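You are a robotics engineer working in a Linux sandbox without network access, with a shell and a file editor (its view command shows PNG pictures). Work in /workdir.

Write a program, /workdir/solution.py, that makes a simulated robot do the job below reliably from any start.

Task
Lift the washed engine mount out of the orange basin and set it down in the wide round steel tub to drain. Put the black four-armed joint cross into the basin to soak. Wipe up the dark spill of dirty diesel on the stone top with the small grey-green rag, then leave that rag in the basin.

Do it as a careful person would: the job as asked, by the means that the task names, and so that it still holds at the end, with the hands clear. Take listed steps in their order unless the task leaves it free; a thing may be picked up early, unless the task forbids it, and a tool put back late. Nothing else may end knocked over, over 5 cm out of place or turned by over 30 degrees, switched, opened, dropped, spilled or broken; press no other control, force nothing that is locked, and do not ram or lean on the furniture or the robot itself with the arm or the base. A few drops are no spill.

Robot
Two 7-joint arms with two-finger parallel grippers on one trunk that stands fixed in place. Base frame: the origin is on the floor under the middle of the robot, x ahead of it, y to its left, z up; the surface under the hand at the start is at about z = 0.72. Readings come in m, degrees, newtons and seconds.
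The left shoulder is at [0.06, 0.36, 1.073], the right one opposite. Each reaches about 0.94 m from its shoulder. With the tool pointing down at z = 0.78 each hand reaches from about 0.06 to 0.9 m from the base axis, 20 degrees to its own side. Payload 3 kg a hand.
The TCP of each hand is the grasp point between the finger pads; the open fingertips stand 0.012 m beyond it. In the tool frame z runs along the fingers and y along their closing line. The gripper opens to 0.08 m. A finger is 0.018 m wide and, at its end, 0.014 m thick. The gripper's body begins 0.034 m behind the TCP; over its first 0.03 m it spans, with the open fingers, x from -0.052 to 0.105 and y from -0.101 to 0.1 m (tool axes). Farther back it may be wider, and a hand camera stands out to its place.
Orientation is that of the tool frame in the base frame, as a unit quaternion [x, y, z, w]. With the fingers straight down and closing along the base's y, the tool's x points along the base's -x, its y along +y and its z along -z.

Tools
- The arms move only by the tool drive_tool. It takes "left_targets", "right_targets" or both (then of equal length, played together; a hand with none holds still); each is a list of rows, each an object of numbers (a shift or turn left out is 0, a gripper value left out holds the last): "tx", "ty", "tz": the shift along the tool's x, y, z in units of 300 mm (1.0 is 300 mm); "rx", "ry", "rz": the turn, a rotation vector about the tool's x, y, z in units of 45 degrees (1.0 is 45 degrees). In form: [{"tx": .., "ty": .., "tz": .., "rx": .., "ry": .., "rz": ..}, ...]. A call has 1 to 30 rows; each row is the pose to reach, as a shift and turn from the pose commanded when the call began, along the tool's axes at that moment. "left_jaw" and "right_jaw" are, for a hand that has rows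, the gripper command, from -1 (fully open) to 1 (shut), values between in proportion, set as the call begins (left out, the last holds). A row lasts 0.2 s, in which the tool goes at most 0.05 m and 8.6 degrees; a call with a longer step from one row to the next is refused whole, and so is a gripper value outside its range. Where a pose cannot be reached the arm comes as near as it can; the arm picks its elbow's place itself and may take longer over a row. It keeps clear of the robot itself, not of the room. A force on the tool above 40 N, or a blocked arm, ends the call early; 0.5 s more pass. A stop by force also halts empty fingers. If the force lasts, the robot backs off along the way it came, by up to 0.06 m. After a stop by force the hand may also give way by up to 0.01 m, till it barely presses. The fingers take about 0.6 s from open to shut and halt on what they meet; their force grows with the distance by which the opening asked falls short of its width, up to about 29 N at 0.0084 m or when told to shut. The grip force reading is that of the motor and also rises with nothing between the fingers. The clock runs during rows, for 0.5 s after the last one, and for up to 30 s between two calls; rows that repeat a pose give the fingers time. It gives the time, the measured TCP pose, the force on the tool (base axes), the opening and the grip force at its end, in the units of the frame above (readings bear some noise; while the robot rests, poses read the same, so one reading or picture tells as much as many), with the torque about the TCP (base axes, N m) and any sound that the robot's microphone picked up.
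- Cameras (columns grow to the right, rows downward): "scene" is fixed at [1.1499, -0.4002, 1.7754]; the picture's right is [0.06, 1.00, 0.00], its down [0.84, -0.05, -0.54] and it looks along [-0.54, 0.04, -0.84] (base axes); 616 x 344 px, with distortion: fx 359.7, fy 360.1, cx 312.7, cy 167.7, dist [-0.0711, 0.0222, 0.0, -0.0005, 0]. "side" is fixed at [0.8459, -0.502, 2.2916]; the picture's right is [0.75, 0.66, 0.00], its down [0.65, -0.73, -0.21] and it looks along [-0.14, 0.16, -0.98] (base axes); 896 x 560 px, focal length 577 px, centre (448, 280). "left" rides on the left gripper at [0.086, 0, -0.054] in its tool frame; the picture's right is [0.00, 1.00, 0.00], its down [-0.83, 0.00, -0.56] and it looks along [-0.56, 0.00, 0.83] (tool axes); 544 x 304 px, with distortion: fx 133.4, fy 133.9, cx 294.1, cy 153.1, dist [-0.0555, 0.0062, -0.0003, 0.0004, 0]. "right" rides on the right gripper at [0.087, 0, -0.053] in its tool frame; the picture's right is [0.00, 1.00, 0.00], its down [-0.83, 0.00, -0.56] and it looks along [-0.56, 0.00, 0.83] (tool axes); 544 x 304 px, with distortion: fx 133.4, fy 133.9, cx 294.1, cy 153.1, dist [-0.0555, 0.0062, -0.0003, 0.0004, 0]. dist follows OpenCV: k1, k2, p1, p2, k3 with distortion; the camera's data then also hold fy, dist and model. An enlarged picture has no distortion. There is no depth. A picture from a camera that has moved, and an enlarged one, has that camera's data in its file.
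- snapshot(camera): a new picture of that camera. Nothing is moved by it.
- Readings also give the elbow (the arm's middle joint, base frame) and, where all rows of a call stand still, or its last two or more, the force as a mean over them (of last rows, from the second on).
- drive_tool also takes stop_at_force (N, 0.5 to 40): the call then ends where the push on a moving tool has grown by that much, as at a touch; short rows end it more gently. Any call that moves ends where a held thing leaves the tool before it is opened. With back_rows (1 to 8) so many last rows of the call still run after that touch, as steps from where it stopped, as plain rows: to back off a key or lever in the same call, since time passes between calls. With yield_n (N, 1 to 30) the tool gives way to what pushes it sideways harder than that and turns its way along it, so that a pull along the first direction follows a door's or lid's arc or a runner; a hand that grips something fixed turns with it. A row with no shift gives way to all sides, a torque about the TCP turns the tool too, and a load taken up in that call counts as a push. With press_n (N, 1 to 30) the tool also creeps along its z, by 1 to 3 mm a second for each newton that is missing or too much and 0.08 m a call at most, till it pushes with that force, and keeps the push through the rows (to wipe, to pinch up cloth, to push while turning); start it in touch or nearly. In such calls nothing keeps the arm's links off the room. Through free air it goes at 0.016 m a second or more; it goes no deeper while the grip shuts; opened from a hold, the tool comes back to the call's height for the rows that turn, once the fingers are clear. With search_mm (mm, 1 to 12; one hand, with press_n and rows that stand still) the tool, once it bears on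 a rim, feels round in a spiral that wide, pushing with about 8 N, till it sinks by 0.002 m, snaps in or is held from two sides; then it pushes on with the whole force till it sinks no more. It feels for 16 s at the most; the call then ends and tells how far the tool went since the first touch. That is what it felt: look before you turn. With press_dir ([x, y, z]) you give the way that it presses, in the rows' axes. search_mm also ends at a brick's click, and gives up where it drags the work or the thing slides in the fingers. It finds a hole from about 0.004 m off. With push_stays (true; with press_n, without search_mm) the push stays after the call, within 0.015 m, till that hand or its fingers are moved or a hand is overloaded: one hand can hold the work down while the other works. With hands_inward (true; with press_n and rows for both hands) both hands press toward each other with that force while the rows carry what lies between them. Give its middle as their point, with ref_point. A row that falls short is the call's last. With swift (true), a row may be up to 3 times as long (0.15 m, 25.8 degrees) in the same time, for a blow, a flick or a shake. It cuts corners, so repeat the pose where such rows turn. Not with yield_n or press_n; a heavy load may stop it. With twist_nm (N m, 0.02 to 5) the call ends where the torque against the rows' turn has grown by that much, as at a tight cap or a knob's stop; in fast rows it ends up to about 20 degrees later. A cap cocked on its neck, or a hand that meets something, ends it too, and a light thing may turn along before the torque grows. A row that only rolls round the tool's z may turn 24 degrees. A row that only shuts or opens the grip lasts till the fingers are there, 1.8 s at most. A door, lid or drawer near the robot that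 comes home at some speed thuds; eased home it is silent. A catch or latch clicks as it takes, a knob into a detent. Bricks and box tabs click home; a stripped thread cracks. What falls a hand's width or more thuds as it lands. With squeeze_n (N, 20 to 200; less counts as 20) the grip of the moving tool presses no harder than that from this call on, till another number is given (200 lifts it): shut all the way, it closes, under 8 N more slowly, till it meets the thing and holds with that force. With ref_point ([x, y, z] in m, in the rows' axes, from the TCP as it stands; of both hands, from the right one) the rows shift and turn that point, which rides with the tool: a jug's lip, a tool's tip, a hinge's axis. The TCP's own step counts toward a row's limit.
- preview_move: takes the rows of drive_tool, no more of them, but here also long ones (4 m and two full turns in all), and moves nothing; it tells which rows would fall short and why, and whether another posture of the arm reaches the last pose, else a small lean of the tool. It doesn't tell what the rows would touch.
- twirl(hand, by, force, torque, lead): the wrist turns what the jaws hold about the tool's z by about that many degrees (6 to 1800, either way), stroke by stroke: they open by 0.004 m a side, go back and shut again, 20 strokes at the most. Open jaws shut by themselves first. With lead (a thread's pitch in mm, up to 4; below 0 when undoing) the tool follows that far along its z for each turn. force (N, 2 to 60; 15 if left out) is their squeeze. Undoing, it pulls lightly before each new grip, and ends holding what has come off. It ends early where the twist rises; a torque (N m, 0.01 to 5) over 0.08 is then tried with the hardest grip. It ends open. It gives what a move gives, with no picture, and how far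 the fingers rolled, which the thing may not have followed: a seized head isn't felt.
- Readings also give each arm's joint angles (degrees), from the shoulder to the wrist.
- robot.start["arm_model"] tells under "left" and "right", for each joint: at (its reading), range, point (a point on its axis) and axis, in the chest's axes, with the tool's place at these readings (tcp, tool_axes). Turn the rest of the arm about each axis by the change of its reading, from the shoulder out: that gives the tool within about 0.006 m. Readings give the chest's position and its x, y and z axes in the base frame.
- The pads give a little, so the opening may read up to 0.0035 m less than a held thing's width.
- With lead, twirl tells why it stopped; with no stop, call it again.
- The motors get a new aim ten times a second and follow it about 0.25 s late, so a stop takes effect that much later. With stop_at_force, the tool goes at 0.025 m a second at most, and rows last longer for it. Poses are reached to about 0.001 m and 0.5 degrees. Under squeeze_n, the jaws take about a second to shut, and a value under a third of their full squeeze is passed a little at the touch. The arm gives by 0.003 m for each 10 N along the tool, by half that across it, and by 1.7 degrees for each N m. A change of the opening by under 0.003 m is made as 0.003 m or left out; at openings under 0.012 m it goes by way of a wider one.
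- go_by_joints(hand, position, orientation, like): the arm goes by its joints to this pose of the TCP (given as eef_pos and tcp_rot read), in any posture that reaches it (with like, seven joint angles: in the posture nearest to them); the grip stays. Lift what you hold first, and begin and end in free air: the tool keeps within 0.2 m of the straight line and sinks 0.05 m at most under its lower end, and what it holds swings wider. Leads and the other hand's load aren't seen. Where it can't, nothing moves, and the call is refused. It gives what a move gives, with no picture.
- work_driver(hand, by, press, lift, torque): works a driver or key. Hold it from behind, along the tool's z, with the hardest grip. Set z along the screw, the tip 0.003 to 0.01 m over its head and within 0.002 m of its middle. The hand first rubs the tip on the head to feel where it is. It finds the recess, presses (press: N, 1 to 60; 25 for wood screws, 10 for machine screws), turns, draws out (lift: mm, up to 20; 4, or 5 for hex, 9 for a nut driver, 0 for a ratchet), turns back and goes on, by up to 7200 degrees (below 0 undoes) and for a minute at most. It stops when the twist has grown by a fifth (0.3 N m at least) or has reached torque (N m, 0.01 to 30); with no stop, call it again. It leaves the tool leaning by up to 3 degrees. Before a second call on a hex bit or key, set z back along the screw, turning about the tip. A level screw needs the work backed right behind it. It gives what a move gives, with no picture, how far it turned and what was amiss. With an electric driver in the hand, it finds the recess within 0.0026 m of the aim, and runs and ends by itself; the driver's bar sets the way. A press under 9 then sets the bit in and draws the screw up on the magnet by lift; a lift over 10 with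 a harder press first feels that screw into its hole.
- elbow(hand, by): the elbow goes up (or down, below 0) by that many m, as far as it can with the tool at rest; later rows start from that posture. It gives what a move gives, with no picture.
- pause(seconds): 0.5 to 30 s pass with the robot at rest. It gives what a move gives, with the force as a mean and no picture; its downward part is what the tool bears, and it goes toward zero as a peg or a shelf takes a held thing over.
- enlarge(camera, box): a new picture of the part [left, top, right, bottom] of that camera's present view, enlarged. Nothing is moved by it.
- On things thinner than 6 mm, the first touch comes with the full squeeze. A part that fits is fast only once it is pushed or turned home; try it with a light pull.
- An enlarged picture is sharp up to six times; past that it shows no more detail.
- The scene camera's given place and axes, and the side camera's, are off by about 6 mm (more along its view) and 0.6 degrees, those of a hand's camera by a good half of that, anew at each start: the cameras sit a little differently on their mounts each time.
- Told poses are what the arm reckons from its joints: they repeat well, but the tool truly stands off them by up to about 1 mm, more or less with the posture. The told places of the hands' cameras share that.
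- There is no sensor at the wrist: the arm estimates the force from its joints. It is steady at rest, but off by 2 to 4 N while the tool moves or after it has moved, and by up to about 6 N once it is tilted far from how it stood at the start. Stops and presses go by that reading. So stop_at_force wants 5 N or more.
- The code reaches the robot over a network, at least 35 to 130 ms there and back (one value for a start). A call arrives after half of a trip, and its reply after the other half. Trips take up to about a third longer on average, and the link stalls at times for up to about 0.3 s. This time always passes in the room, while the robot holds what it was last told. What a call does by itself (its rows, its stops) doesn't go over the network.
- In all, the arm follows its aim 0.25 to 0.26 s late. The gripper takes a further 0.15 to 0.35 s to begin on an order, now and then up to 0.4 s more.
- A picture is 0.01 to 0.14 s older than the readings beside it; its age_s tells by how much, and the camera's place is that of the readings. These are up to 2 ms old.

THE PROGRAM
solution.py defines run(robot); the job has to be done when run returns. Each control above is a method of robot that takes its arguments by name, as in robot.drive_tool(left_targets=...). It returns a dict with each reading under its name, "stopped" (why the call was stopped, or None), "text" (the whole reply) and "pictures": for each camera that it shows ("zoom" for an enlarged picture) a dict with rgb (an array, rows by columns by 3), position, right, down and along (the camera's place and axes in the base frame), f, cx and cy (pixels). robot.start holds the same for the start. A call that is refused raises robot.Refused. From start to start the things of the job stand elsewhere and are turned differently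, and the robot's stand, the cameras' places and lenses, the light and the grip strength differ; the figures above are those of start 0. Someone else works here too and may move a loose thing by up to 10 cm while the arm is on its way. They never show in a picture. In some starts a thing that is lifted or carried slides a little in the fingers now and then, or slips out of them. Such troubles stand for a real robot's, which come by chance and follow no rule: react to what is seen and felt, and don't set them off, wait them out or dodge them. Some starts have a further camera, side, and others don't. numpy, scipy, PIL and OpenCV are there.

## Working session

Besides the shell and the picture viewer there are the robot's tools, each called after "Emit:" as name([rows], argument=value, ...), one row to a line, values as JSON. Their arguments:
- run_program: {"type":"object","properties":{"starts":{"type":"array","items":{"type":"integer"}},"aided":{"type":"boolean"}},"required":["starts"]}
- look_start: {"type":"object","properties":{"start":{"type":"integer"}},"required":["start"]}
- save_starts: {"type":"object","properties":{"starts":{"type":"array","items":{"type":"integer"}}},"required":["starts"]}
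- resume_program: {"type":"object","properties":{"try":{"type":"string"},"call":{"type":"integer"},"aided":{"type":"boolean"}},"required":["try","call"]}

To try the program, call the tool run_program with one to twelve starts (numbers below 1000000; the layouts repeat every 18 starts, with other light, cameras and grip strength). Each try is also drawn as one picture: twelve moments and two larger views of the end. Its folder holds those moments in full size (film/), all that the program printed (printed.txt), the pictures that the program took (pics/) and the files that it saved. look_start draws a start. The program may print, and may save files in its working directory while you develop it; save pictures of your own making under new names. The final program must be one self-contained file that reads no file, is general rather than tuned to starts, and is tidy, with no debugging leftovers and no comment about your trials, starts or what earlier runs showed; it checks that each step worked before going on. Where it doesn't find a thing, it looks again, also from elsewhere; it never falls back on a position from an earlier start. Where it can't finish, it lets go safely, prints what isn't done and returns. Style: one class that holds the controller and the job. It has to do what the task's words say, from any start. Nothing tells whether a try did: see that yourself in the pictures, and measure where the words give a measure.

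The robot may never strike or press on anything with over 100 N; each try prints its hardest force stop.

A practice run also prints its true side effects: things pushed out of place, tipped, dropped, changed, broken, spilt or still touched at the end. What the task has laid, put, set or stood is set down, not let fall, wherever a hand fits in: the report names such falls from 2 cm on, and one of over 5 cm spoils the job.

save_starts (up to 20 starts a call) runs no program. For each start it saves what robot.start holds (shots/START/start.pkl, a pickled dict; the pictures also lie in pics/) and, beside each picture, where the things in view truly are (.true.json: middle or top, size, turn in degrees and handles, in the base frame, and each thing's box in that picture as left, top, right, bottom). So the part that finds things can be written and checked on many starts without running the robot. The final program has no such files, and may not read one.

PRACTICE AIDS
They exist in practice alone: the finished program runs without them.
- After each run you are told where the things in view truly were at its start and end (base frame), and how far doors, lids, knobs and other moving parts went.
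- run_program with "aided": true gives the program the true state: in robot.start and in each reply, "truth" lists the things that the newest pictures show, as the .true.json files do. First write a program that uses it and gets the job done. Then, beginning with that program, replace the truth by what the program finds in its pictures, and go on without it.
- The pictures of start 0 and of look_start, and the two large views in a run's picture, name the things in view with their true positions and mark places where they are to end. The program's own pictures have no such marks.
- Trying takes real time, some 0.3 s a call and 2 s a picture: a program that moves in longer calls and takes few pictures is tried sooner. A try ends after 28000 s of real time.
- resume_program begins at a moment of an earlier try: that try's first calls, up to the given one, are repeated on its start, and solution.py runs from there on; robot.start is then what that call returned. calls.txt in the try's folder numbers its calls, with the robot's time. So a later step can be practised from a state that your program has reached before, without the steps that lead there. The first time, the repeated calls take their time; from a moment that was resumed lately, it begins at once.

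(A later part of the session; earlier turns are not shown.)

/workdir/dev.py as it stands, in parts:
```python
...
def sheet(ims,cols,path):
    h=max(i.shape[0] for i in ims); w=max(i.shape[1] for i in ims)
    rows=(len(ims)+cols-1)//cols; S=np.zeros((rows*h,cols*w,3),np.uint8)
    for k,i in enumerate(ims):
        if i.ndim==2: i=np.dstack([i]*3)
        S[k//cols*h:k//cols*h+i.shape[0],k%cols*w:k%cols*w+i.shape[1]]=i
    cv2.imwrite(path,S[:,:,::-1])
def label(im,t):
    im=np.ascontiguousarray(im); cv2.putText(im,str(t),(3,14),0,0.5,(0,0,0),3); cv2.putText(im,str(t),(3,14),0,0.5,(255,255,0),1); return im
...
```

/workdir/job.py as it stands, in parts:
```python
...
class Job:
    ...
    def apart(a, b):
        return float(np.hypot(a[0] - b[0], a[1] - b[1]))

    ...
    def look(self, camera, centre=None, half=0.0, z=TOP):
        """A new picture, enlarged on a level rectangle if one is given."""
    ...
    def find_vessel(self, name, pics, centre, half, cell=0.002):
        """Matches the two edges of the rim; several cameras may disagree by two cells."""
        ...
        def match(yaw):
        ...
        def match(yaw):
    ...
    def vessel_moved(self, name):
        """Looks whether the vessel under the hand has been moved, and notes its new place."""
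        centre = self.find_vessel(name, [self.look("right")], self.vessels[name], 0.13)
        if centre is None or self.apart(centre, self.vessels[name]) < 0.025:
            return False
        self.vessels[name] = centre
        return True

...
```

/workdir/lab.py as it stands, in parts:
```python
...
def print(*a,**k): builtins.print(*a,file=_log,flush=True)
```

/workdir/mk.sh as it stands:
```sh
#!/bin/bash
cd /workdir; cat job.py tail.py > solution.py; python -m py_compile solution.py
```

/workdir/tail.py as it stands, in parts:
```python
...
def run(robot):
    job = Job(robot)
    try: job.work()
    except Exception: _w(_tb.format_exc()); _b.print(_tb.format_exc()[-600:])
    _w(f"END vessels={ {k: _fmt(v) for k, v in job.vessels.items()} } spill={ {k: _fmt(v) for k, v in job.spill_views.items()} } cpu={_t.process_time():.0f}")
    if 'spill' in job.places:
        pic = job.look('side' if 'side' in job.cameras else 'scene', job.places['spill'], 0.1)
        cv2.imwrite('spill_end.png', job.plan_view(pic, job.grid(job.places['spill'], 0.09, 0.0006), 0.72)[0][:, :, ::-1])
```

View /workdir/runs/014_start4/film.png

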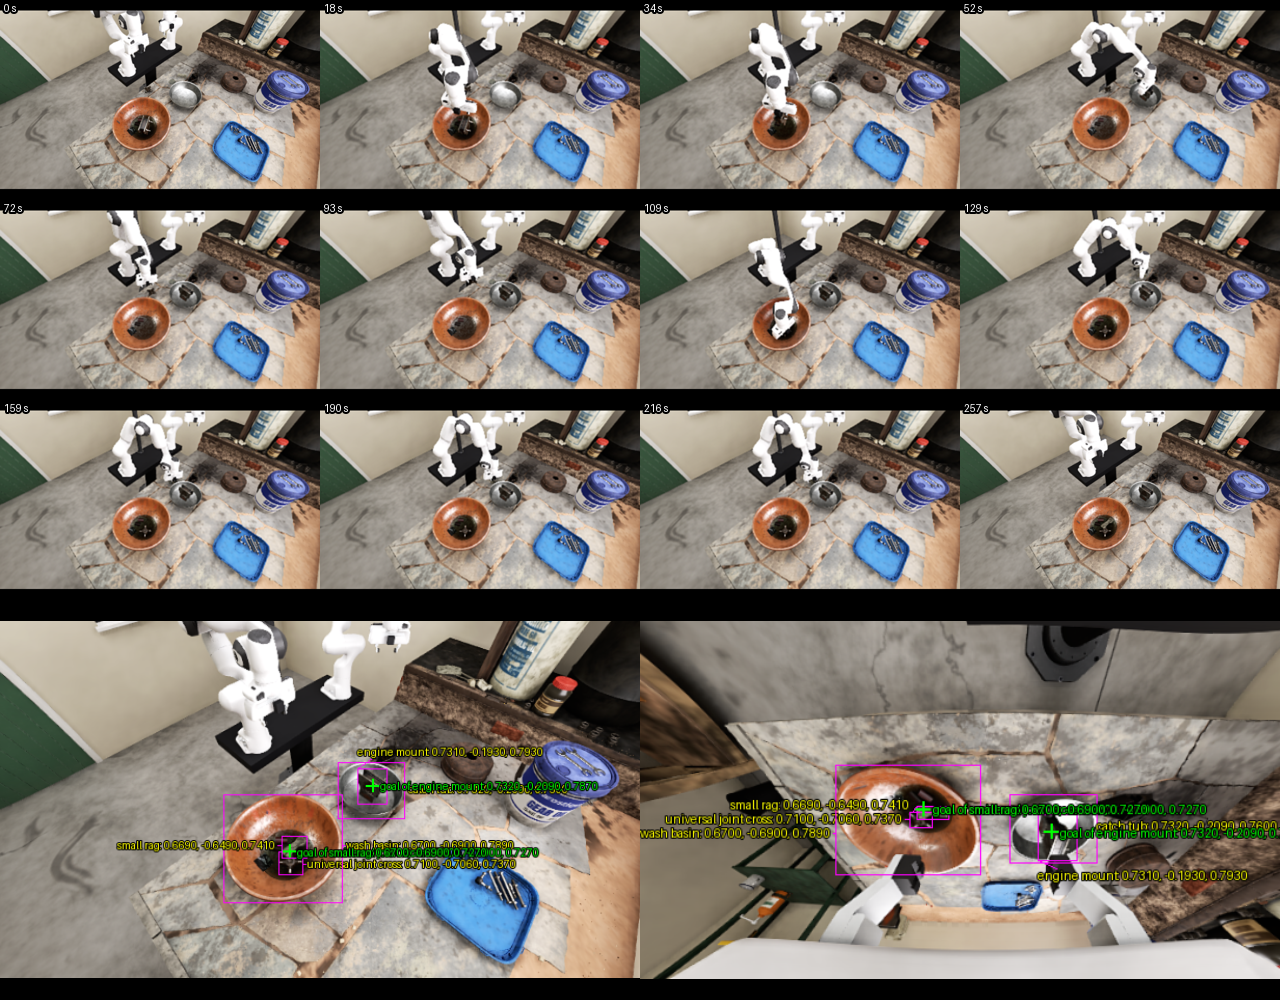

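```bash
cd /workdir && grep -v 'reachable\|choose' runs/014_start4/log.txt | cut -c1-230
```

```text
> locate_spill  
  drive [0.380,0.320,1.150,-45,0] hand=left -> None | t=2.4 p=[0.371,-0.406,1.162,0.,0.] F=[-0.2, 0.1, 1.2] o=0.0801 g=0.0
  find_spill <pic left> [0.480,-0.080] 0.220  -> [0.502,-0.114]
  find_rag <pic left> [0.480,-0.080] 0.220  -> [0.524,0.032,24.877]
  find_spill <pic scene> [0.480,-0.080] 0.220  -> [0.503,-0.138]
  find_spill <pic side> [0.480,-0.080] 0.220  -> [0.495,-0.112]
< locate_spill  -> None
best_match  -> [0.590,[0.672,-0.692,0.]]
find_vessel basin [<pic None>,<pic None>,<pic None>] [0.600,-0.300] [0.340,0.580] 0.004  -> [0.672,-0.692]
drive [0.542,-0.692,1.200,0,0]  -> None | t=6.2 p=[0.541,-0.691,1.201,-0.,0.] F=[-0.5, 0.8, 0.6] o=0.0801 g=0.1
best_match  -> [0.638,[0.672,-0.694,0.]]
find_vessel basin [<pic right>] [0.672,-0.692] 0.120  -> [0.672,-0.694]
best_match  -> [0.597,[0.728,-0.216,0.]]
find_vessel tub [<pic None>,<pic None>,<pic None>] [0.600,-0.300] [0.340,0.580] 0.004  -> [0.728,-0.216]
drive [0.598,-0.216,1.200,0,0]  -> None | t=10.2 p=[0.599,-0.216,1.199,0.,0.] F=[-0.7, 1.0, 0.9] o=0.0801 g=0.1
best_match  -> [0.790,[0.732,-0.21,0.]]
find_vessel tub [<pic right>] [0.728,-0.216] 0.120  -> [0.732,-0.21]
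> move_mount  
  > fetch mount 
    set_jaws 0.080  -> None | t=11.9 p=[0.599,-0.216,1.199,0.,0.] F=[-0.8, 0.8, 0.8] o=0.0801 g=0.0
    > locate mount 
      drive [0.672,-0.694,1.050,0,0]  -> None | t=15.2 p=[0.672,-0.694,1.049,0.,-0.115] F=[-0.7, -0.1, 0.0] o=0.0801 g=0.1
      best_match  -> [0.728,[0.71,-0.698,120.]]
      find_mount <pic right> [0.672,-0.694] 0.120  -> [0.71,-0.698,120.]
    < locate  -> [0.71,-0.698,120.]
    drive [0.71,-0.698,1.05,-60.,0.]  -> None | t=18.4 p=[0.71,-0.697,1.051,-60.257,0.099] F=[0.1, 0.2, 0.8] o=0.0801 g=0.0
    best_match  -> [0.873,[0.704,-0.696,120.]]
    find_mount <pic right> [0.71,-0.698,120.] 0.030  -> [0.704,-0.696,120.]
    drive [0.704,-0.696,1.05,-60.,0.]  -> None | t=19.9 p=[0.704,-0.696,1.05,-60.001,0.198] F=[0.0, 0.6, 1.0] o=0.0801 g=0.0
    drive [0.704,-0.696,0.92,-60.,0.] step=0.030 -> None | t=21.6 p=[0.703,-0.696,0.919,-59.49,-0.256] F=[-0.5, 0.2, 0.6] o=0.0801 g=0.1
    best_match  -> [0.739,[0.704,-0.696,120.]]
    find_mount <pic right> [0.704,-0.696,120.] 0.030 lenient=True -> [0.704,-0.696,120.]
    drive [0.704,-0.696,0.839,-60.,0.] step=0.003 stop_at_force=8 -> None | t=27.9 p=[0.704,-0.695,0.84,-60.001,-0.355] F=[0.6, -0.5, 1.6] o=0.0801 g=0.1
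    drive [0.704,-0.696,0.835,-60.,0.] step=0.002 stop_at_force=8 -> None | t=29.1 p=[0.704,-0.696,0.834,-60.001,0.198] F=[-0.6, 0.7, 0.5] o=0.0801 g=0.1
    set_jaws 0  -> None | t=31.0 p=[0.703,-0.697,0.834,-60.001,0.24] F=[-2.4, -0.7, 0.5] o=0.0499 g=34.9
    drive [0.704,-0.696,1.025,-60.,0.] step=0.020 -> None | t=33.8 p=[0.705,-0.695,1.024,-60.101,0.229] F=[-0.9, 1.1, -18.3] o=0.0499 g=35.0
    still_held   -> True
  < fetch  -> [0.704,-0.696,120.]
  > deliver mount tub [[-0.,-0.],[-0.02,-0.004],[-0.039,-0.009],..] 0.835 
    drive [0.732,-0.21,1.025,0.,0.] step=0.025 -> None | t=39.4 p=[0.734,-0.209,1.028,-0.344,0.114] F=[0.1, -0.4, -18.5] o=0.0499 g=34.7
    still_held   -> True
    best_match  -> [0.478,[0.73,-0.21,0.]]
    find_vessel tub [<pic right>] [0.732,-0.21] 0.130  -> [0.73,-0.21]
    vessel_moved tub  -> False
    drive [0.732,-0.21,0.88,0.,0.] step=0.005 stop_at_force=10 -> None | t=46.2 p=[0.731,-0.211,0.88,0.,0.] F=[-0.8, -0.1, -17.6] o=0.0499 g=34.8
    still_held   -> True
    drive [0.732,-0.21,0.827,0.,0.] step=0.002 stop_at_force=12 -> stopped in row 27 (right hand): the force on the tool changed by as much as was asked; the | t=52.5 p=[0.732,-0.21,0.834,0.115,0.115] F=[-1.2, -0.1, -16.1] o=0.049
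    best_match  -> [0.180,[0.724,-0.21,0.]]
    find_vessel tub [<pic right>] [0.732,-0.21] 0.130  -> None
    vessel_moved tub  -> False
    set_jaws 0.068  -> None | t=55.2 p=[0.733,-0.21,0.833,0.115,0.] F=[-0.4, 0.2, 0.9] o=0.068 g=0.0
    drive [0.732,-0.211,0.96,0.115,0.] [0.732,-0.211,1.05,0.115,0.]  -> None | t=57.3 p=[0.733,-0.209,1.051,0.115,-0.115] F=[0.5, 0.5, 0.2] o=0.068 g=0.1
    best_match  -> [0.319,[0.738,-0.209,0.]]
    find_mount <pic right> [0.732,-0.21,0.835,0.,0.] 0.060  -> [0.738,-0.209,0.]
  < deliver  -> True
< move_mount  -> None
> soak_cross  
  > fetch cross 
    set_jaws 0.080  -> None | t=59.5 p=[0.733,-0.209,1.05,0.115,-0.115] F=[0.3, 0.0, 0.6] o=0.0801 g=0.0
    > locate cross 
      drive [0.420,-0.330,1.120,0,0]  -> None | t=62.8 p=[0.421,-0.331,1.12,0.115,-0.115] F=[0.1, -0.4, 0.8] o=0.0801 g=0.0
      best_match  -> [0.678,[0.397,-0.384,15.]]
      find_cross <pic right> [0.480,-0.330] [0.210,0.220]  -> [0.397,-0.384,15.]
      drive [0.397,-0.384,0.980,0,0]  -> None | t=65.7 p=[0.397,-0.384,0.979,0.115,0.229] F=[0.6, 0.5, 0.7] o=0.0801 g=0.0
      best_match  -> [0.669,[0.397,-0.384,15.]]
      find_cross <pic right> [0.397,-0.384,15.] 0.120  -> [0.397,-0.384,15.]
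    < locate  -> [0.397,-0.384,15.]
    drive [0.397,-0.384,0.98,-30.,0.]  -> None | t=68.3 p=[0.398,-0.384,0.98,-30.158,0.06] F=[-0.9, -0.5, 0.6] o=0.0801 g=0.0
    best_match  -> [0.700,[0.397,-0.385,15.]]
    find_cross <pic right> [0.397,-0.384,15.] 0.030  -> [0.397,-0.385,15.]
    drive [0.397,-0.385,0.98,-30.,0.]  -> None | t=69.8 p=[0.397,-0.385,0.98,-30.018,0.03] F=[-0.6, -0.3, 0.8] o=0.0801 g=0.2
    drive [0.397,-0.385,0.8,-30.,0.] step=0.030 -> None | t=71.7 p=[0.397,-0.384,0.8,-30.018,-0.089] F=[-1.5, 0.5, 0.6] o=0.0801 g=0.0
    best_match  -> [0.284,[0.424,-0.368,15.]]
    find_cross <pic right> [0.397,-0.385,15.] 0.030 lenient=True -> None
    set_jaws 0.080  -> None | t=73.4 p=[0.397,-0.384,0.8,-30.018,0.051] F=[-1.2, 0.9, 0.4] o=0.0801 g=0.1
    > locate cross 
      drive [0.397,-0.384,0.96,-30.018,0.051] [0.397,-0.385,0.980,0,0]  -> None | t=76.1 p=[0.399,-0.386,0.979,0.,0.] F=[0.0, 0.2, 0.4] o=0.0801 g=0.1
      best_match  -> [0.499,[0.475,-0.381,20.]]
      find_cross <pic right> [0.397,-0.385,15.] 0.120  -> [0.475,-0.381,20.]
    < locate  -> [0.475,-0.381,20.]
    drive [0.475,-0.381,0.98,-25.,0.]  -> None | t=78.3 p=[0.475,-0.382,0.98,-25.07,-0.448] F=[-1.4, 0.0, 0.9] o=0.0801 g=0.0
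    best_match  -> [0.651,[0.473,-0.383,20.]]
    find_cross <pic right> [0.475,-0.381,20.] 0.030  -> [0.473,-0.383,20.]
    drive [0.473,-0.383,0.98,-25.,0.]  -> None | t=79.8 p=[0.474,-0.383,0.98,-24.958,0.311] F=[-1.3, 1.3, 0.6] o=0.0801 g=0.0
    drive [0.473,-0.383,0.8,-25.,0.] step=0.030 -> None | t=81.6 p=[0.473,-0.383,0.8,-24.958,0.161] F=[-0.4, -0.6, 0.8] o=0.0801 g=0.1
    best_match  -> [0.475,[0.473,-0.382,20.]]
    find_cross <pic right> [0.473,-0.383,20.] 0.030 lenient=True -> [0.473,-0.382,20.]
    drive [0.473,-0.383,0.741,-25.,0.] step=0.003 stop_at_force=8 -> None | t=86.6 p=[0.473,-0.383,0.742,-24.821,-0.336] F=[0.0, -0.1, 1.4] o=0.0801 g=0.1
    drive [0.473,-0.383,0.737,-25.,0.] step=0.002 stop_at_force=8 -> None | t=87.8 p=[0.473,-0.383,0.737,-25.182,0.199] F=[-0.4, -0.3, 0.7] o=0.0801 g=0.1
    set_jaws 0  -> None | t=89.9 p=[0.473,-0.383,0.737,-25.182,0.199] F=[-0.4, 0.1, 0.7] o=0.0495 g=35.2
    drive [0.473,-0.383,0.92,-25.,0.] step=0.020 -> None | t=92.5 p=[0.474,-0.384,0.92,-25.182,0.087] F=[0.3, -0.1, -3.4] o=0.0493 g=34.1
    still_held   -> True
  < fetch  -> [0.473,-0.383,20.]
  > deliver cross basin [[0.038,-0.012]] 0.741 
    drive [0.71,-0.706,0.92,0.,0.] step=0.025 -> None | t=96.8 p=[0.712,-0.705,0.92,0.115,-0.229] F=[-0.4, -0.1, -2.8] o=0.0493 g=34.3
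    still_held   -> True
    best_match  -> [0.093,[0.67,-0.69,0.]]
    find_vessel basin [<pic right>] [0.672,-0.694] 0.130  -> None
    vessel_moved basin  -> False
    drive [0.71,-0.706,0.786,0.,0.] step=0.005 stop_at_force=10 -> None | t=103.0 p=[0.71,-0.707,0.787,0.115,-0.229] F=[1.2, 0.7, -2.4] o=0.0493 g=34.5
    still_held   -> True
    drive [0.71,-0.706,0.733,0.,0.] step=0.002 stop_at_force=6 -> stopped in row 25 (right hand): the force on the tool changed by as much as was asked; the | t=108.6 p=[0.71,-0.707,0.742,0.115,0.115] F=[0.1, -0.1, -1.2] o=0.0493 
    best_match  -> [0.000,[0.542,-0.824,0.]]
    find_vessel basin [<pic right>] [0.672,-0.694] 0.130  -> None
    vessel_moved basin  -> False
    set_jaws 0.067  -> None | t=110.7 p=[0.71,-0.707,0.742,0.114,0.229] F=[0.2, -0.3, 1.6] o=0.0671 g=0.1
    drive [0.709,-0.707,0.96,0.114,0.229] [0.709,-0.707,0.98,0.114,0.229]  -> None | t=112.8 p=[0.708,-0.707,0.98,0.114,0.229] F=[-0.2, -0.1, 0.7] o=0.0671 g=0.0
    best_match  -> [0.658,[0.715,-0.706,45.]]
    find_cross <pic right> [0.71,-0.706,0.741,0.,0.] 0.060  -> [0.715,-0.706,45.]
  < deliver  -> True
< soak_cross  -> None
> wipe_spill  
  > fetch rag 
    set_jaws 0.080  -> None | t=115.0 p=[0.709,-0.707,0.98,0.115,0.229] F=[-0.1, -0.2, 0.9] o=0.0801 g=0.0
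    > locate rag 
      drive [0.524,0.032,0.980,0,0]  -> None | t=119.5 p=[0.525,0.032,0.981,-0.,0.229] F=[-0.8, 1.0, 0.9] o=0.0801 g=0.1
      find_rag <pic right> [0.524,0.032,24.877] 0.120  -> [0.524,0.026,27.409]
    < locate  -> [0.524,0.026,27.409]
    drive [0.524,0.026,0.98,27.409,0.]  -> None | t=121.3 p=[0.525,0.026,0.98,27.406,-0.057] F=[-0.4, 0.2, -0.8] o=0.0801 g=0.2
    find_rag <pic right> [0.524,0.026,27.409] 0.030  -> [0.524,0.026,27.52]
    drive [0.524,0.026,0.98,27.52,0.]  -> None | t=122.5 p=[0.524,0.025,0.98,27.183,-0.058] F=[-0.5, 0.0, -0.3] o=0.0801 g=0.1
    drive [0.524,0.026,0.8,27.52,0.] step=0.030 -> None | t=124.3 p=[0.525,0.026,0.8,27.655,0.056] F=[-1.0, -0.1, 0.1] o=0.0801 g=0.1
    find_rag <pic right> [0.524,0.026,27.52] 0.030 lenient=True -> [0.524,0.026,27.219]
    drive [0.524,0.026,0.738,27.52,0.] step=0.003 stop_at_force=8 -> None | t=129.3 p=[0.524,0.026,0.737,27.655,0.084] F=[0.3, 1.5, 0.0] o=0.0801 g=0.0
    drive [0.524,0.026,0.731,27.52,0.] step=0.001 stop_at_force=6 -> None | t=131.3 p=[0.524,0.026,0.732,27.656,0.] F=[-0.9, -0.2, 4.3] o=0.0801 g=0.0
    drive [0.524,0.026,0.734,27.52,0.]  -> None | t=132.2 p=[0.524,0.026,0.732,27.656,0.027] F=[0.0, 0.3, 2.8] o=0.0801 g=0.1
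    set_jaws 0  -> None | t=135.5 p=[0.524,0.025,0.732,27.406,0.054] F=[1.6, -2.6, 4.8] o=0.004 g=35.3
    drive [0.524,0.026,1.02,27.52,0.] step=0.020 -> None | t=139.1 p=[0.524,0.026,1.019,27.405,-0.168] F=[0.5, 0.4, 0.4] o=0.004 g=34.6
    still_held   -> True
  < fetch  -> [0.524,0.026,27.52]
  > rub [0.502,-0.114] 
    drive [0.502,-0.114,1.02,-30.,0.] step=0.040 -> None | t=141.8 p=[0.502,-0.114,1.02,-30.018,0.281] F=[0.3, 1.3, 0.7] o=0.004 g=34.6
    still_held   -> True
    drive [0.502,-0.114,0.781,-30.,0.] step=0.005 stop_at_force=10 -> None | t=152.8 p=[0.503,-0.113,0.781,-30.159,-0.119] F=[0.5, 1.2, 1.4] o=0.004 g=35.4
    still_held   -> True
    drive [0.502,-0.114,0.728,-30.,0.] step=0.002 stop_at_force=6 -> stopped in row 27 (right hand): the force on the tool changed by as much as was asked; the | t=158.7 p=[0.502,-0.113,0.732,-30.128,-0.221] F=[-1.1, -0.4, 2.4] o=
    set_jaws 0.044  -> None | t=160.7 p=[0.502,-0.113,0.732,-30.128,-0.221] F=[-1.3, -0.4, 1.5] o=0.044 g=0.1
    drive [0.502,-0.114,0.83,-30.,0.] step=0.020 -> None | t=162.8 p=[0.502,-0.114,0.83,-29.796,0.059] F=[-0.2, -0.1, 0.6] o=0.044 g=0.1
    find_rag <pic right> [0.502,-0.114] 0.050  -> [0.504,-0.124,-34.27]
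    set_jaws 0.012  -> None | t=164.8 p=[0.502,-0.114,0.83,-29.796,0.059] F=[-0.3, 0.2, 0.6] o=0.0119 g=0.0
    drive [0.504,-0.124,0.771,-30.,0.] step=0.020 -> None | t=166.0 p=[0.504,-0.123,0.771,-29.796,0.081] F=[-0.6, 1.1, 1.2] o=0.0119 g=0.0
    drive [0.504,-0.124,0.731,-30.,0.] step=0.002 stop_at_force=6 -> stopped in row 20 (right hand): the force on the tool changed by as much as was asked; the | t=170.7 p=[0.505,-0.123,0.737,-30.269,0.051] F=[-0.2, 0.2, 3.3] o=0.
    drive [0.51,-0.072,0.737,-30.,0.] [0.47,-0.141,0.737,-30.,0.] [0.49,-0.107,0.737,-30.,0.] step=0.008 press_n=5 -> None | t=175.8 p=[0.49,-0.107,0.736,-29.907,-0.022] F=[-0.8, -0.6, 4.5] o=0.0119 g=0.0
    drive [0.534,-0.086,0.736,-30.,0.] [0.494,-0.155,0.736,-30.,0.] [0.514,-0.121,0.736,-30.,0.] step=0.008 press_n=5 -> None | t=180.6 p=[0.514,-0.12,0.736,-29.907,0.111] F=[-1.6, -1.3, 5.3] o=0.0119 g=0.1
    drive [0.522,-0.079,0.736,-30.,0.] [0.482,-0.148,0.736,-30.,0.] [0.502,-0.114,0.736,-30.,0.] step=0.008 press_n=5 -> None | t=185.4 p=[0.502,-0.114,0.736,-30.129,-0.362] F=[-1.5, -2.1, 4.8] o=0.0119 g=0.1
    drive [0.51,-0.072,0.736,-30.,0.] [0.47,-0.141,0.736,-30.,0.] [0.49,-0.107,0.736,-30.,0.] step=0.008 press_n=5 -> None | t=190.3 p=[0.491,-0.107,0.736,-30.159,0.281] F=[-1.1, -1.6, 5.4] o=0.0119 g=0.0
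    drive [0.534,-0.086,0.736,-30.,0.] [0.494,-0.155,0.736,-30.,0.] [0.514,-0.121,0.736,-30.,0.] step=0.008 press_n=5 -> None | t=195.1 p=[0.514,-0.12,0.736,-30.269,0.] F=[-1.9, -1.8, 4.4] o=0.0119 g=0.0
    drive [0.522,-0.079,0.736,-30.,0.] [0.482,-0.148,0.736,-30.,0.] [0.502,-0.114,0.736,-30.,0.] step=0.008 press_n=5 -> None | t=200.0 p=[0.502,-0.113,0.736,-29.656,0.] F=[-1.7, -1.6, 4.0] o=0.0119 g=0.0
    drive [0.502,-0.113,0.8,-29.656,0.] step=0.015 -> None | t=201.6 p=[0.502,-0.113,0.799,-29.656,-0.029] F=[-0.1, 0.2, 0.5] o=0.0119 g=0.0
  < rub  -> None
  > fetch rag 
    set_jaws 0.080  -> None | t=203.9 p=[0.502,-0.113,0.799,-29.656,-0.029] F=[-0.1, 0.0, 0.7] o=0.0801 g=0.1
    > locate rag 
      drive [0.502,-0.113,0.96,-29.656,-0.029] [0.502,-0.113,0.980,0,0]  -> None | t=206.3 p=[0.503,-0.113,0.98,0.459,0.116] F=[0.4, 0.5, 1.2] o=0.0801 g=0.0
      find_rag <pic right> [0.502,-0.113] 0.120  -> [0.498,-0.115,-27.434]
    < locate  -> [0.498,-0.115,-27.434]
    drive [0.498,-0.115,0.98,-27.434,0.]  -> None | t=208.1 p=[0.498,-0.116,0.98,-28.017,-0.083] F=[0.2, -0.4, 0.2] o=0.0801 g=0.0
    find_rag <pic right> [0.498,-0.115,-27.434] 0.030  -> [0.498,-0.117,-26.71]
    drive [0.498,-0.117,0.98,-26.71,0.]  -> None | t=209.3 p=[0.499,-0.117,0.98,-26.35,-0.085] F=[0.4, -0.7, 0.5] o=0.0801 g=0.1
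    drive [0.498,-0.117,0.8,-26.71,0.] step=0.030 -> None | t=211.1 p=[0.499,-0.118,0.8,-26.96,-0.053] F=[-1.2, 0.1, 1.3] o=0.0801 g=0.1
    find_rag <pic right> [0.498,-0.117,-26.71] 0.030 lenient=True -> [0.502,-0.119,-27.62]
    drive [0.498,-0.117,0.738,-26.71,0.] step=0.003 stop_at_force=8 -> None | t=216.1 p=[0.499,-0.117,0.737,-26.488,0.249] F=[-0.6, -0.6, 1.1] o=0.0801 g=0.1
    drive [0.498,-0.117,0.731,-26.71,0.] step=0.001 stop_at_force=6 -> stopped in row 7 (right hand): the force on the tool changed by as much as was asked; the  | t=218.6 p=[0.498,-0.117,0.732,-26.822,0.] F=[-0.6, 0.0, 1.2] o=0.0
    drive [0.498,-0.117,0.733,-26.822,0.]  -> None | t=219.5 p=[0.498,-0.117,0.732,-26.822,0.] F=[-0.5, -0.1, 1.4] o=0.0801 g=0.0
    set_jaws 0  -> None | t=222.1 p=[0.498,-0.117,0.733,-26.822,0.] F=[-0.2, 0.0, 0.8] o=0.0042 g=35.1
    drive [0.498,-0.117,1.02,-26.71,0.] step=0.020 -> None | t=225.7 p=[0.498,-0.117,1.02,-26.822,0.] F=[0.6, 0.1, 0.6] o=0.004 g=35.0
    still_held   -> True
  < fetch  -> [0.498,-0.117,-26.71]
  residue <pic left> [0.502,-0.114]  -> []
  residue <pic scene> [0.503,-0.138]  -> []
  residue <pic side> [0.495,-0.112]  -> []
< wipe_spill  -> None
> leave_rag  
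  > deliver rag basin [[0.002,0.05]] 0.764 
    drive [0.674,-0.644,1.02,90.,0.] step=0.025 -> None | t=231.6 p=[0.676,-0.644,1.02,90.162,-0.324] F=[-0.5, -0.5, -0.1] o=0.004 g=34.3
    still_held   -> True
    best_match  -> [0.333,[0.664,-0.69,0.]]
    find_vessel basin [<pic right>] [0.672,-0.694] 0.130  -> [0.664,-0.69]
    vessel_moved basin  -> False
    drive [0.674,-0.644,0.809,90.,0.] step=0.005 stop_at_force=10 -> None | t=241.7 p=[0.675,-0.644,0.808,90.324,-0.001] F=[-1.1, -0.6, 0.0] o=0.004 g=34.6
    still_held   -> True
    drive [0.674,-0.644,0.756,90.,0.] step=0.002 stop_at_force=6 -> None | t=247.7 p=[0.674,-0.644,0.756,90.081,0.081] F=[0.1, 0.8, 1.2] o=0.004 g=35.0
    best_match  -> [0.000,[0.542,-0.824,0.]]
    find_vessel basin [<pic right>] [0.672,-0.694] 0.130  -> None
    vessel_moved basin  -> False
    set_jaws 0.044  -> None | t=250.0 p=[0.674,-0.644,0.756,90.081,0.162] F=[-0.1, 1.0, 1.2] o=0.044 g=0.0
    drive [0.674,-0.644,0.96,90.081,0.162] [0.674,-0.644,0.98,90.081,0.162]  -> None | t=251.8 p=[0.674,-0.644,0.981,90.081,0.162] F=[-0.5, -0.7, -0.3] o=0.044 g=0.0
    find_rag <pic right> [0.674,-0.644,0.764,90.,0.] 0.060  -> [0.67,-0.646,89.806]
  < deliver  -> True
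< leave_rag  -> None
> withdraw  
  set_jaws 0.080  -> None | t=254.0 p=[0.674,-0.644,0.981,90.081,0.162] F=[-0.6, -0.6, -0.4] o=0.0801 g=0.1
  drive [0.400,-0.450,1.150,0,0]  -> None | t=257.3 p=[0.401,-0.449,1.15,-0.344,0.] F=[0.0, -0.5, 0.6] o=0.0801 g=0.0
< withdraw  -> None
END vessels={'basin': '[0.672,-0.694]', 'tub': '[0.732,-0.21]'} spill={'left': '[0.502,-0.114]', 'scene': '[0.503,-0.138]', 'side': '[0.495,-0.112]'} cpu=6
```

```bash
cd /workdir && python - <<'E'
s=open('job.py').read()
s=s.replace('''        centre = self.find_vessel(name, [self.look("right")], self.vessels[name], 0.13)
        if centre is None or self.apart(centre, self.vessels[name]) < 0.025:''','''        pics = [self.look(camera) for camera in ("scene", "left")]
        centre = self.find_vessel(name, pics, self.vessels[name], 0.13, 0.004)
        if centre is None or self.apart(centre, self.vessels[name]) < 0.035:''')
s=s.replace("Looks whether the vessel under the hand has been moved","Looks whether a vessel has been moved")
open('job.py','w').write(s)
s=open('tail.py').read()
s=s.replace("0.72)[0][:, :, ::-1])","0.72)[0][:, :, ::-1].astype(np.uint8))")
open('tail.py','w').write(s)
E
./mk.sh
cat > sm.py <<'E'
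import sys,glob,re
from dev import *
ims=[]
for d in sorted(glob.glob(f'runs/{sys.argv[1]}_start*'),key=lambda d:int(d.split('start')[1])):
    L=open(d+'/log.txt').read().splitlines(); ev=[]
    n=lambda p:sum(1 for l in L if re.search(p,l))
    ev.append('locate m%d x%d r%d rub%d'%(n('> locate mount'),n('> locate cross'),n('> locate rag'),n('> rub')))
    for i,l in enumerate(L):
        t=l.strip()
        if 'passed its limit' in l: ev.append(f'[{i+1}]40N')
        if 'left the tool' in l or 'held thing' in l: ev.append(f'[{i+1}]LEFT')
        if 'fell short' in l or 'blocked' in l: ev.append(f'[{i+1}]SHORT')
        if t.startswith('still_held') and t.endswith('False'): ev.append(f'[{i+1}]lost')
        if t.startswith('vessel_moved') and t.endswith('True'): ev.append(f'[{i+1}]VMOVED')
        if re.match(r'find_(mount|cross|rag) <pic right>',t) and t.endswith('None'): ev.append(f'[{i+1}]no'+t.split()[0][5:]+('*' if 'lenient' in t else ''))
        if t.startswith('< deliver') and t.endswith('False'): ev.append(f'[{i+1}]undelivered')
        if t.startswith('residue') and not t.endswith('[]'): ev.append('res'+t.split()[2][:-1]+t.split('->')[1].strip())
        if 'Traceback' in l: ev.append('CRASH')
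    vs=[float(re.search(r'\[(-?[\d.]+)',L[i-1]).group(1)) for i,l in enumerate(L) if l.strip().startswith('find_vessel') and '0.130' in l]
    print(d[5:],' '.join(ev),'| vmin %.2f'%min(vs or [0]),'|',open(d+'/printed.txt').read().strip()[:200])
    if os.path.exists(d+'/spill_end.png'): ims.append(label(cv2.resize(cv2.imread(d+'/spill_end.png')[:,:,::-1],(240,240)),d[5:]))
if ims: sheet(ims,6,'v/s.png')
E
```

```text
(no output)
```

Emit:
run_program(starts=[0,1,7,9,10,12])

```text
start 0: the program ran to its end; ended at 239 s after 128 calls; force stops 0; side effects: none; picture: runs/015_start0/film.png
truly, at the start (base frame, m): engine mount middle [0.738, -0.517, 0.793], turned 120.0 degrees; catch tub middle [0.688, -0.05, 0.76], turned 4.0 degrees; universal joint cross middle [0.352, -0.368, 0.733], turned 163.0 degrees; wash basin middle [0.691, -0.52, 0.789], turned -90.0 degrees; small rag middle [0.472, 0.025, 0.729], its own corners [[0.439, -0.015, 0.72], [0.441, -0.015, 0.72], [0.44, -0.016, 0.723], [0.44, -0.012, 0.728]], 23% lying open
truly, at the end (base frame, m): engine mount middle [0.688, -0.03, 0.793], turned -180.0 degrees; catch tub middle [0.688, -0.05, 0.76], turned 4.0 degrees; universal joint cross middle [0.732, -0.534, 0.737], turned 135.0 degrees; wash basin middle [0.691, -0.52, 0.789], turned -90.0 degrees; small rag middle [0.695, -0.469, 0.739], its own corners [[0.724, -0.5, 0.739], [0.725, -0.5, 0.741], [0.723, -0.505, 0.746], [0.706, -0.519, 0.762]], 19% lying open; pebble middle [0.534, 0.671, 0.952], turned 42.0 degrees

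start 1: the program ran to its end; ended at 241 s after 126 calls; force stops 0; side effects: none; picture: runs/015_start1/film.png
truly, at the start (base frame, m): engine mount middle [0.617, -0.685, 0.793], turned 120.0 degrees; catch tub middle [0.716, -0.238, 0.76], turned 82.0 degrees; universal joint cross middle [0.428, -0.315, 0.733], turned 40.0 degrees; wash basin middle [0.57, -0.688, 0.789], turned -90.0 degrees; small rag middle [0.422, -0.025, 0.729], its own corners [[0.389, -0.065, 0.72], [0.391, -0.065, 0.72], [0.39, -0.066, 0.723], [0.39, -0.062, 0.728]], 23% lying open; mount bracket middle [0.55, 0.079, 0.745], turned -90.0 degrees
truly, at the end (base frame, m): engine mount middle [0.721, -0.217, 0.793], turned 180.0 degrees; catch tub middle [0.716, -0.238, 0.76], turned 82.0 degrees; universal joint cross middle [0.607, -0.695, 0.737], turned 45.0 degrees; wash basin middle [0.57, -0.688, 0.789], turned -90.0 degrees; small rag middle [0.568, -0.632, 0.742], its own corners [[0.587, -0.683, 0.748], [0.59, -0.681, 0.748], [0.586, -0.686, 0.749], [0.577, -0.688, 0.749]], 19% lying open; pebble middle [0.484, 0.621, 0.952], turned 42.0 degrees

start 7: the program ran to its end; ended at 170 s after 116 calls; force stops 0; side effects: none; picture: runs/015_start7/film.png
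truly, at the start (base frame, m): engine mount middle [0.717, -0.467, 0.793], turned 120.0 degrees; catch tub middle [0.8, -0.08, 0.76], turned -90.0 degrees; universal joint cross middle [0.301, -0.194, 0.733], turned -30.0 degrees; wash basin middle [0.67, -0.47, 0.789], turned -90.0 degrees; small rag middle [0.422, 0.075, 0.729], its own corners [[0.389, 0.035, 0.72], [0.391, 0.035, 0.72], [0.39, 0.034, 0.723], [0.39, 0.038, 0.728]], 23% lying open; emery paper middle [0.607, -0.442, 0.734], its own corners [[0.601, -0.472, 0.724], [0.638, -0.439, 0.724], [0.612, -0.413, 0.724], [0.575, -0.446, 0.73]], 82% lying open
truly, at the end (base frame, m): engine mount middle [0.798, -0.057, 0.793], turned -180.0 degrees; catch tub middle [0.8, -0.08, 0.76], turned -90.0 degrees; universal joint cross middle [0.307, -0.19, 0.733], turned 0.0 degrees; wash basin middle [0.67, -0.47, 0.789], turned -90.0 degrees; small rag middle [0.422, 0.075, 0.729], its own corners [[0.389, 0.035, 0.72], [0.391, 0.035, 0.72], [0.39, 0.034, 0.723], [0.39, 0.038, 0.728]], 23% lying open
truly, parts that move: ball stud turns from 0 (shut) to 22 (open) degrees: -0 at the start, -0 to -0 on the way, -0 at the end
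Stopped, as the cross could not be picked up. Not done: put the joint cross into the basin; wipe up the spill; leave the rag in the basin.

start 9: the program ran to its end; ended at 233 s after 126 calls; force stops 0; side effects: none; picture: runs/015_start9/film.png
truly, at the start (base frame, m): engine mount middle [0.797, -0.617, 0.793], turned 120.0 degrees; catch tub middle [0.799, -0.189, 0.76], turned 98.0 degrees; universal joint cross middle [0.426, -0.53, 0.733], turned -139.0 degrees; wash basin middle [0.75, -0.62, 0.789], turned -90.0 degrees; small rag middle [0.522, -0.075, 0.729], its own corners [[0.489, -0.115, 0.72], [0.491, -0.115, 0.72], [0.49, -0.116, 0.723], [0.49, -0.112, 0.728]], 23% lying open
truly, at the end (base frame, m): engine mount middle [0.801, -0.166, 0.793], turned -180.0 degrees; catch tub middle [0.799, -0.189, 0.76], turned 98.0 degrees; universal joint cross middle [0.796, -0.64, 0.737], turned -126.0 degrees; wash basin middle [0.75, -0.62, 0.789], turned -90.0 degrees; small rag middle [0.756, -0.572, 0.737], its own corners [[0.707, -0.596, 0.73], [0.708, -0.597, 0.73], [0.706, -0.595, 0.732], [0.703, -0.589, 0.739]], 20% lying open; pebble middle [0.584, 0.571, 0.952], turned 42.0 degrees

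start 10: the program ran to its end; ended at 234 s after 126 calls; force stops 0; side effects: none; picture: runs/015_start10/film.png
truly, at the start (base frame, m): engine mount middle [0.617, -0.656, 0.793], turned 120.0 degrees; catch tub middle [0.656, -0.25, 0.76], turned -85.0 degrees; universal joint cross middle [0.34, -0.469, 0.733], turned -90.0 degrees; wash basin middle [0.57, -0.659, 0.789], turned -90.0 degrees; small rag middle [0.422, 0.025, 0.729], its own corners [[0.389, -0.015, 0.72], [0.391, -0.015, 0.72], [0.39, -0.016, 0.723], [0.39, -0.012, 0.728]], 23% lying open; stud nut middle [0.61, -0.619, 0.832], turned 120.0 degrees; emery paper middle [0.507, -0.632, 0.734], its own corners [[0.501, -0.661, 0.724], [0.538, -0.628, 0.724], [0.512, -0.602, 0.724], [0.475, -0.636, 0.73]], 85% lying open; stud nut middle [0.646, -0.681, 0.832], turned 120.0 degrees; wash rag middle [0.529, -0.75, 0.733], its own corners [[0.5, -0.778, 0.75], [0.561, -0.78, 0.74], [0.559, -0.721, 0.724], [0.497, -0.719, 0.729]], 96% lying open
truly, at the end (base frame, m): engine mount middle [0.656, -0.236, 0.793], turned -180.0 degrees; catch tub middle [0.656, -0.25, 0.76], turned -85.0 degrees; universal joint cross middle [0.606, -0.672, 0.737], turned -45.0 degrees; wash basin middle [0.57, -0.659, 0.789], turned -90.0 degrees; small rag middle [0.566, -0.614, 0.742], its own corners [[0.597, -0.653, 0.747], [0.597, -0.659, 0.75], [0.596, -0.661, 0.751], [0.592, -0.663, 0.752]], 19% lying open; pebble middle [0.484, 0.671, 0.952], turned 42.0 degrees; stud nut middle [0.62, -0.224, 0.832], turned -180.0 degrees

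start 12: the program ran to its end; ended at 233 s after 128 calls; force stops 1, the hardest at 40 N; side effects: none; picture: runs/015_start12/film.png
truly, at the start (base frame, m): engine mount middle [0.617, -0.598, 0.793], turned 120.0 degrees; catch tub middle [0.702, -0.128, 0.76], turned 90.0 degrees; universal joint cross middle [0.455, -0.287, 0.733], turned -118.0 degrees; wash basin middle [0.57, -0.601, 0.789], turned -90.0 degrees; small rag middle [0.422, 0.075, 0.729], its own corners [[0.389, 0.035, 0.72], [0.391, 0.035, 0.72], [0.39, 0.034, 0.723], [0.39, 0.038, 0.728]], 23% lying open; stud nut middle [0.61, -0.561, 0.832], turned 120.0 degrees; mount bracket middle [0.55, 0.166, 0.745], turned -90.0 degrees; emery paper middle [0.507, -0.574, 0.734], its own corners [[0.5, -0.603, 0.724], [0.538, -0.57, 0.724], [0.512, -0.544, 0.724], [0.475, -0.577, 0.73]], 83% lying open; stud nut middle [0.646, -0.623, 0.832], turned 120.0 degrees
truly, at the end (base frame, m): engine mount middle [0.706, -0.109, 0.793], turned -180.0 degrees; catch tub middle [0.702, -0.128, 0.76], turned 90.0 degrees; universal joint cross middle [0.611, -0.615, 0.737], turned -45.0 degrees; wash basin middle [0.57, -0.601, 0.789], turned -90.0 degrees; small rag middle [0.569, -0.557, 0.741], its own corners [[0.593, -0.605, 0.751], [0.592, -0.606, 0.75], [0.585, -0.61, 0.749], [0.576, -0.612, 0.749]], 19% lying open; emery paper middle [0.507, -0.574, 0.734], its own corners [[0.5, -0.603, 0.724], [0.538, -0.57, 0.724], [0.512, -0.544, 0.724], [0.475, -0.577, 0.73]], 83% lying open
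```

```bash
cd /workdir && python sm.py 015; sed -n '/> soak_cross/,$p' runs/015_start7/log.txt | grep -v 'reachable\|choose' | cut -c1-220 | head -64; grep -B3 -A3 'passed its' runs/015_start12/log.txt | cut -c1-250
```

```text
015_start0 locate m1 x1 r2 rub1 [69]nocross | vmin 0.28 | 
015_start1 locate m1 x1 r2 rub1 resscene<(14, 2)> resside<(9, 2)> | vmin 0.27 | 
015_start7 locate m1 x6 r0 rub0 | vmin 0.51 | Stopped, as the cross could not be picked up. Not done: put the joint cross into the basin; wipe up the spill; leave the rag in the basin.
015_start9 locate m1 x1 r2 rub1 | vmin 0.27 | 
015_start10 locate m1 x1 r2 rub1 | vmin 0.29 | 
015_start12 locate m1 x1 r2 rub1 [69]nocross | vmin 0.25 | 
> soak_cross  
  > fetch cross 
    set_jaws 0.080  -> None | t=53.6 p=[0.796,-0.074,1.029,0.,0.229] F=[-0.3, 1.1, 0.6] o=0.0801 g=0.1
    > locate cross 
      drive [0.420,0.000,1.120,0,0]  -> None | t=56.7 p=[0.42,-0.,1.119,-0.115,0.344] F=[-0.6, -0.9, 0.3] o=0.0801 g=0.1
      best_match  -> [0.660,[0.304,-0.191,60.]]
      find_cross <pic right> [0.480,0.000] [0.210,0.220]  -> [0.304,-0.191,60.]
      drive [0.304,-0.190,0.980,0,0]  -> None | t=59.1 p=[0.304,-0.19,0.982,-0.,-0.229] F=[-0.3, -0.3, 0.8] o=0.0801 g=0.0
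      best_match  -> [0.605,[0.304,-0.192,60.]]
      find_cross <pic right> [0.304,-0.191,60.] 0.120  -> [0.304,-0.192,60.]
    < locate  -> [0.304,-0.192,60.]
    drive [0.304,-0.192,0.98,15.,0.]  -> None | t=60.7 p=[0.304,-0.191,0.98,15.288,-0.242] F=[-0.7, -0.2, 2.0] o=0.0801 g=0.1
    best_match  -> [0.624,[0.304,-0.19,60.]]
    find_cross <pic right> [0.304,-0.192,60.] 0.030  -> [0.304,-0.19,60.]
    drive [0.304,-0.19,0.98,15.,0.]  -> None | t=61.9 p=[0.305,-0.189,0.98,14.705,0.257] F=[0.1, -0.1, 1.6] o=0.0801 g=0.1
    drive [0.304,-0.19,0.8,15.,0.] step=0.030 -> None | t=64.2 p=[0.303,-0.191,0.801,15.174,0.068] F=[0.4, -1.1, -0.5] o=0.0801 g=0.0
    best_match  -> [0.445,[0.303,-0.191,60.]]
    find_cross <pic right> [0.304,-0.19,60.] 0.030 lenient=True -> [0.303,-0.191,60.]
    drive [0.304,-0.19,0.741,15.,0.] step=0.003 stop_at_force=8 -> None | t=69.0 p=[0.305,-0.189,0.74,15.06,-0.197] F=[-0.3, -0.8, 1.6] o=0.0801 g=0.1
    drive [0.304,-0.19,0.737,15.,0.] step=0.002 stop_at_force=8 -> None | t=69.9 p=[0.304,-0.19,0.737,14.591,0.085] F=[-0.2, -1.2, 2.0] o=0.0801 g=0.1
    set_jaws 0  -> None | t=71.9 p=[0.305,-0.19,0.737,14.705,0.07] F=[-0.5, -1.2, 1.7] o=0.0552 g=31.7
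    set_jaws 0.080  -> None | t=73.5 p=[0.305,-0.19,0.737,14.591,0.07] F=[-0.4, -1.1, 1.7] o=0.0801 g=0.1
    > locate cross 
      drive [0.304,-0.19,0.96,14.591,0.07] [0.303,-0.191,0.980,0,0]  -> None | t=76.5 p=[0.303,-0.191,0.98,0.,0.115] F=[-1.5, -1.8, 0.6] o=0.0801 g=0.0
      best_match  -> [0.592,[0.306,-0.191,65.]]
      find_cross <pic right> [0.303,-0.191,60.] 0.120  -> [0.306,-0.191,65.]
    < locate  -> [0.306,-0.191,65.]
    drive [0.306,-0.191,0.98,20.,0.]  -> None | t=78.3 p=[0.306,-0.191,0.98,20.281,-0.339] F=[-1.8, -0.9, 0.8] o=0.0801 g=0.0
    best_match  -> [0.624,[0.305,-0.19,65.]]
    find_cross <pic right> [0.306,-0.191,65.] 0.030  -> [0.305,-0.19,65.]
    drive [0.305,-0.19,0.98,20.,0.]  -> None | t=79.5 p=[0.306,-0.189,0.98,20.149,-0.226] F=[-1.8, -1.1, 0.9] o=0.0801 g=0.1
    drive [0.305,-0.19,0.8,20.,0.] step=0.030 -> None | t=82.0 p=[0.306,-0.19,0.799,19.584,0.319] F=[-0.5, -1.4, 1.3] o=0.0801 g=0.0
    best_match  -> [0.449,[0.303,-0.191,65.]]
    find_cross <pic right> [0.305,-0.19,65.] 0.030 lenient=True -> [0.303,-0.191,65.]
    drive [0.305,-0.19,0.741,20.,0.] step=0.003 stop_at_force=8 -> None | t=86.8 p=[0.306,-0.189,0.741,20.035,0.319] F=[-1.7, -1.6, 0.9] o=0.0801 g=0.0
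    drive [0.305,-0.19,0.737,20.,0.] step=0.002 stop_at_force=8 -> None | t=87.9 p=[0.305,-0.19,0.737,20.149,-0.358] F=[-2.2, -1.5, 1.1] o=0.0801 g=0.0
    set_jaws 0  -> None | t=89.7 p=[0.305,-0.19,0.737,20.149,-0.358] F=[-2.6, -2.3, 1.2] o=0.0552 g=30.7
    set_jaws 0.080  -> None | t=91.5 p=[0.305,-0.189,0.737,20.149,-0.358] F=[-1.9, -1.7, 1.0] o=0.0801 g=0.1
    > locate cross 
      drive [0.307,-0.189,0.96,20.149,-0.358] [0.303,-0.191,0.980,0,0]  -> None | t=96.0 p=[0.304,-0.192,0.98,0.,0.229] F=[-0.6, -1.0, 0.8] o=0.0801 g=0.0
      best_match  -> [0.600,[0.307,-0.191,70.]]
      find_cross <pic right> [0.303,-0.191,65.] 0.120  -> [0.307,-0.191,70.]
    < locate  -> [0.307,-0.191,70.]
    drive [0.307,-0.191,0.98,25.,0.]  -> None | t=98.1 p=[0.307,-0.191,0.98,25.182,-0.335] F=[-0.6, -0.9, 0.4] o=0.0801 g=0.1
    best_match  -> [0.616,[0.306,-0.189,70.]]
    find_cross <pic right> [0.307,-0.191,70.] 0.030  -> [0.306,-0.189,70.]
    drive [0.306,-0.189,0.98,25.,0.]  -> None | t=99.2 p=[0.306,-0.188,0.98,24.958,-0.224] F=[-0.6, -0.8, 0.0] o=0.0801 g=0.0
    drive [0.306,-0.189,0.8,25.,0.] step=0.030 -> None | t=101.2 p=[0.308,-0.188,0.8,24.958,0.199] F=[0.9, 0.8, 1.6] o=0.0801 g=0.0
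    best_match  -> [0.455,[0.304,-0.191,70.]]
    find_cross <pic right> [0.306,-0.189,70.] 0.030 lenient=True -> [0.304,-0.191,70.]
    drive [0.306,-0.189,0.741,25.,0.] step=0.003 stop_at_force=8 -> None | t=106.0 p=[0.307,-0.188,0.74,24.958,0.074] F=[-1.1, -0.4, 1.6] o=0.0801 g=0.1
    drive [0.306,-0.189,0.737,25.,0.] step=0.002 stop_at_force=8 -> None | t=107.0 p=[0.306,-0.189,0.737,24.958,0.311] F=[-0.8, 0.0, 1.2] o=0.0801 g=0.1
    set_jaws 0  -> None | t=108.8 p=[0.306,-0.188,0.737,24.958,0.062] F=[-1.3, 0.0, 1.1] o=0.0552 g=31.0
    set_jaws 0.080  -> None | t=110.5 p=[0.306,-0.188,0.737,24.958,0.062] F=[-1.1, 0.0, 1.1] o=0.0801 g=0.1
    > locate cross 
      drive [0.306,-0.189,0.96,24.958,0.062] [0.304,-0.190,0.980,0,0]  -> None | t=113.4 p=[0.305,-0.19,0.981,-0.229,0.229] F=[-0.7, 0.3, 0.1] o=0.0801 g=0.0
      best_match  -> [0.598,[0.308,-0.19,75.]]
      find_cross <pic right> [0.304,-0.191,70.] 0.120  -> [0.308,-0.19,75.]
    < locate  -> [0.308,-0.19,75.]
    drive [0.308,-0.19,0.98,30.,0.]  -> None | t=115.6 p=[0.308,-0.19,0.98,30.269,-0.251] F=[-0.8, -0.9, 1.2] o=0.0801 g=0.1
    best_match  -> [0.606,[0.306,-0.188,75.]]
    find_cross <pic right> [0.308,-0.19,75.] 0.030  -> [0.306,-0.188,75.]
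    drive [0.306,-0.188,0.98,30.,0.]  -> None | t=116.8 p=[0.306,-0.187,0.98,30.018,0.059] F=[-0.2, -1.4, 1.2] o=0.0801 g=0.1
    drive [0.306,-0.188,0.8,30.,0.] step=0.030 -> None | t=118.8 p=[0.307,-0.187,0.801,30.128,0.021] F=[0.1, -0.4, 2.8] o=0.0801 g=0.0
```

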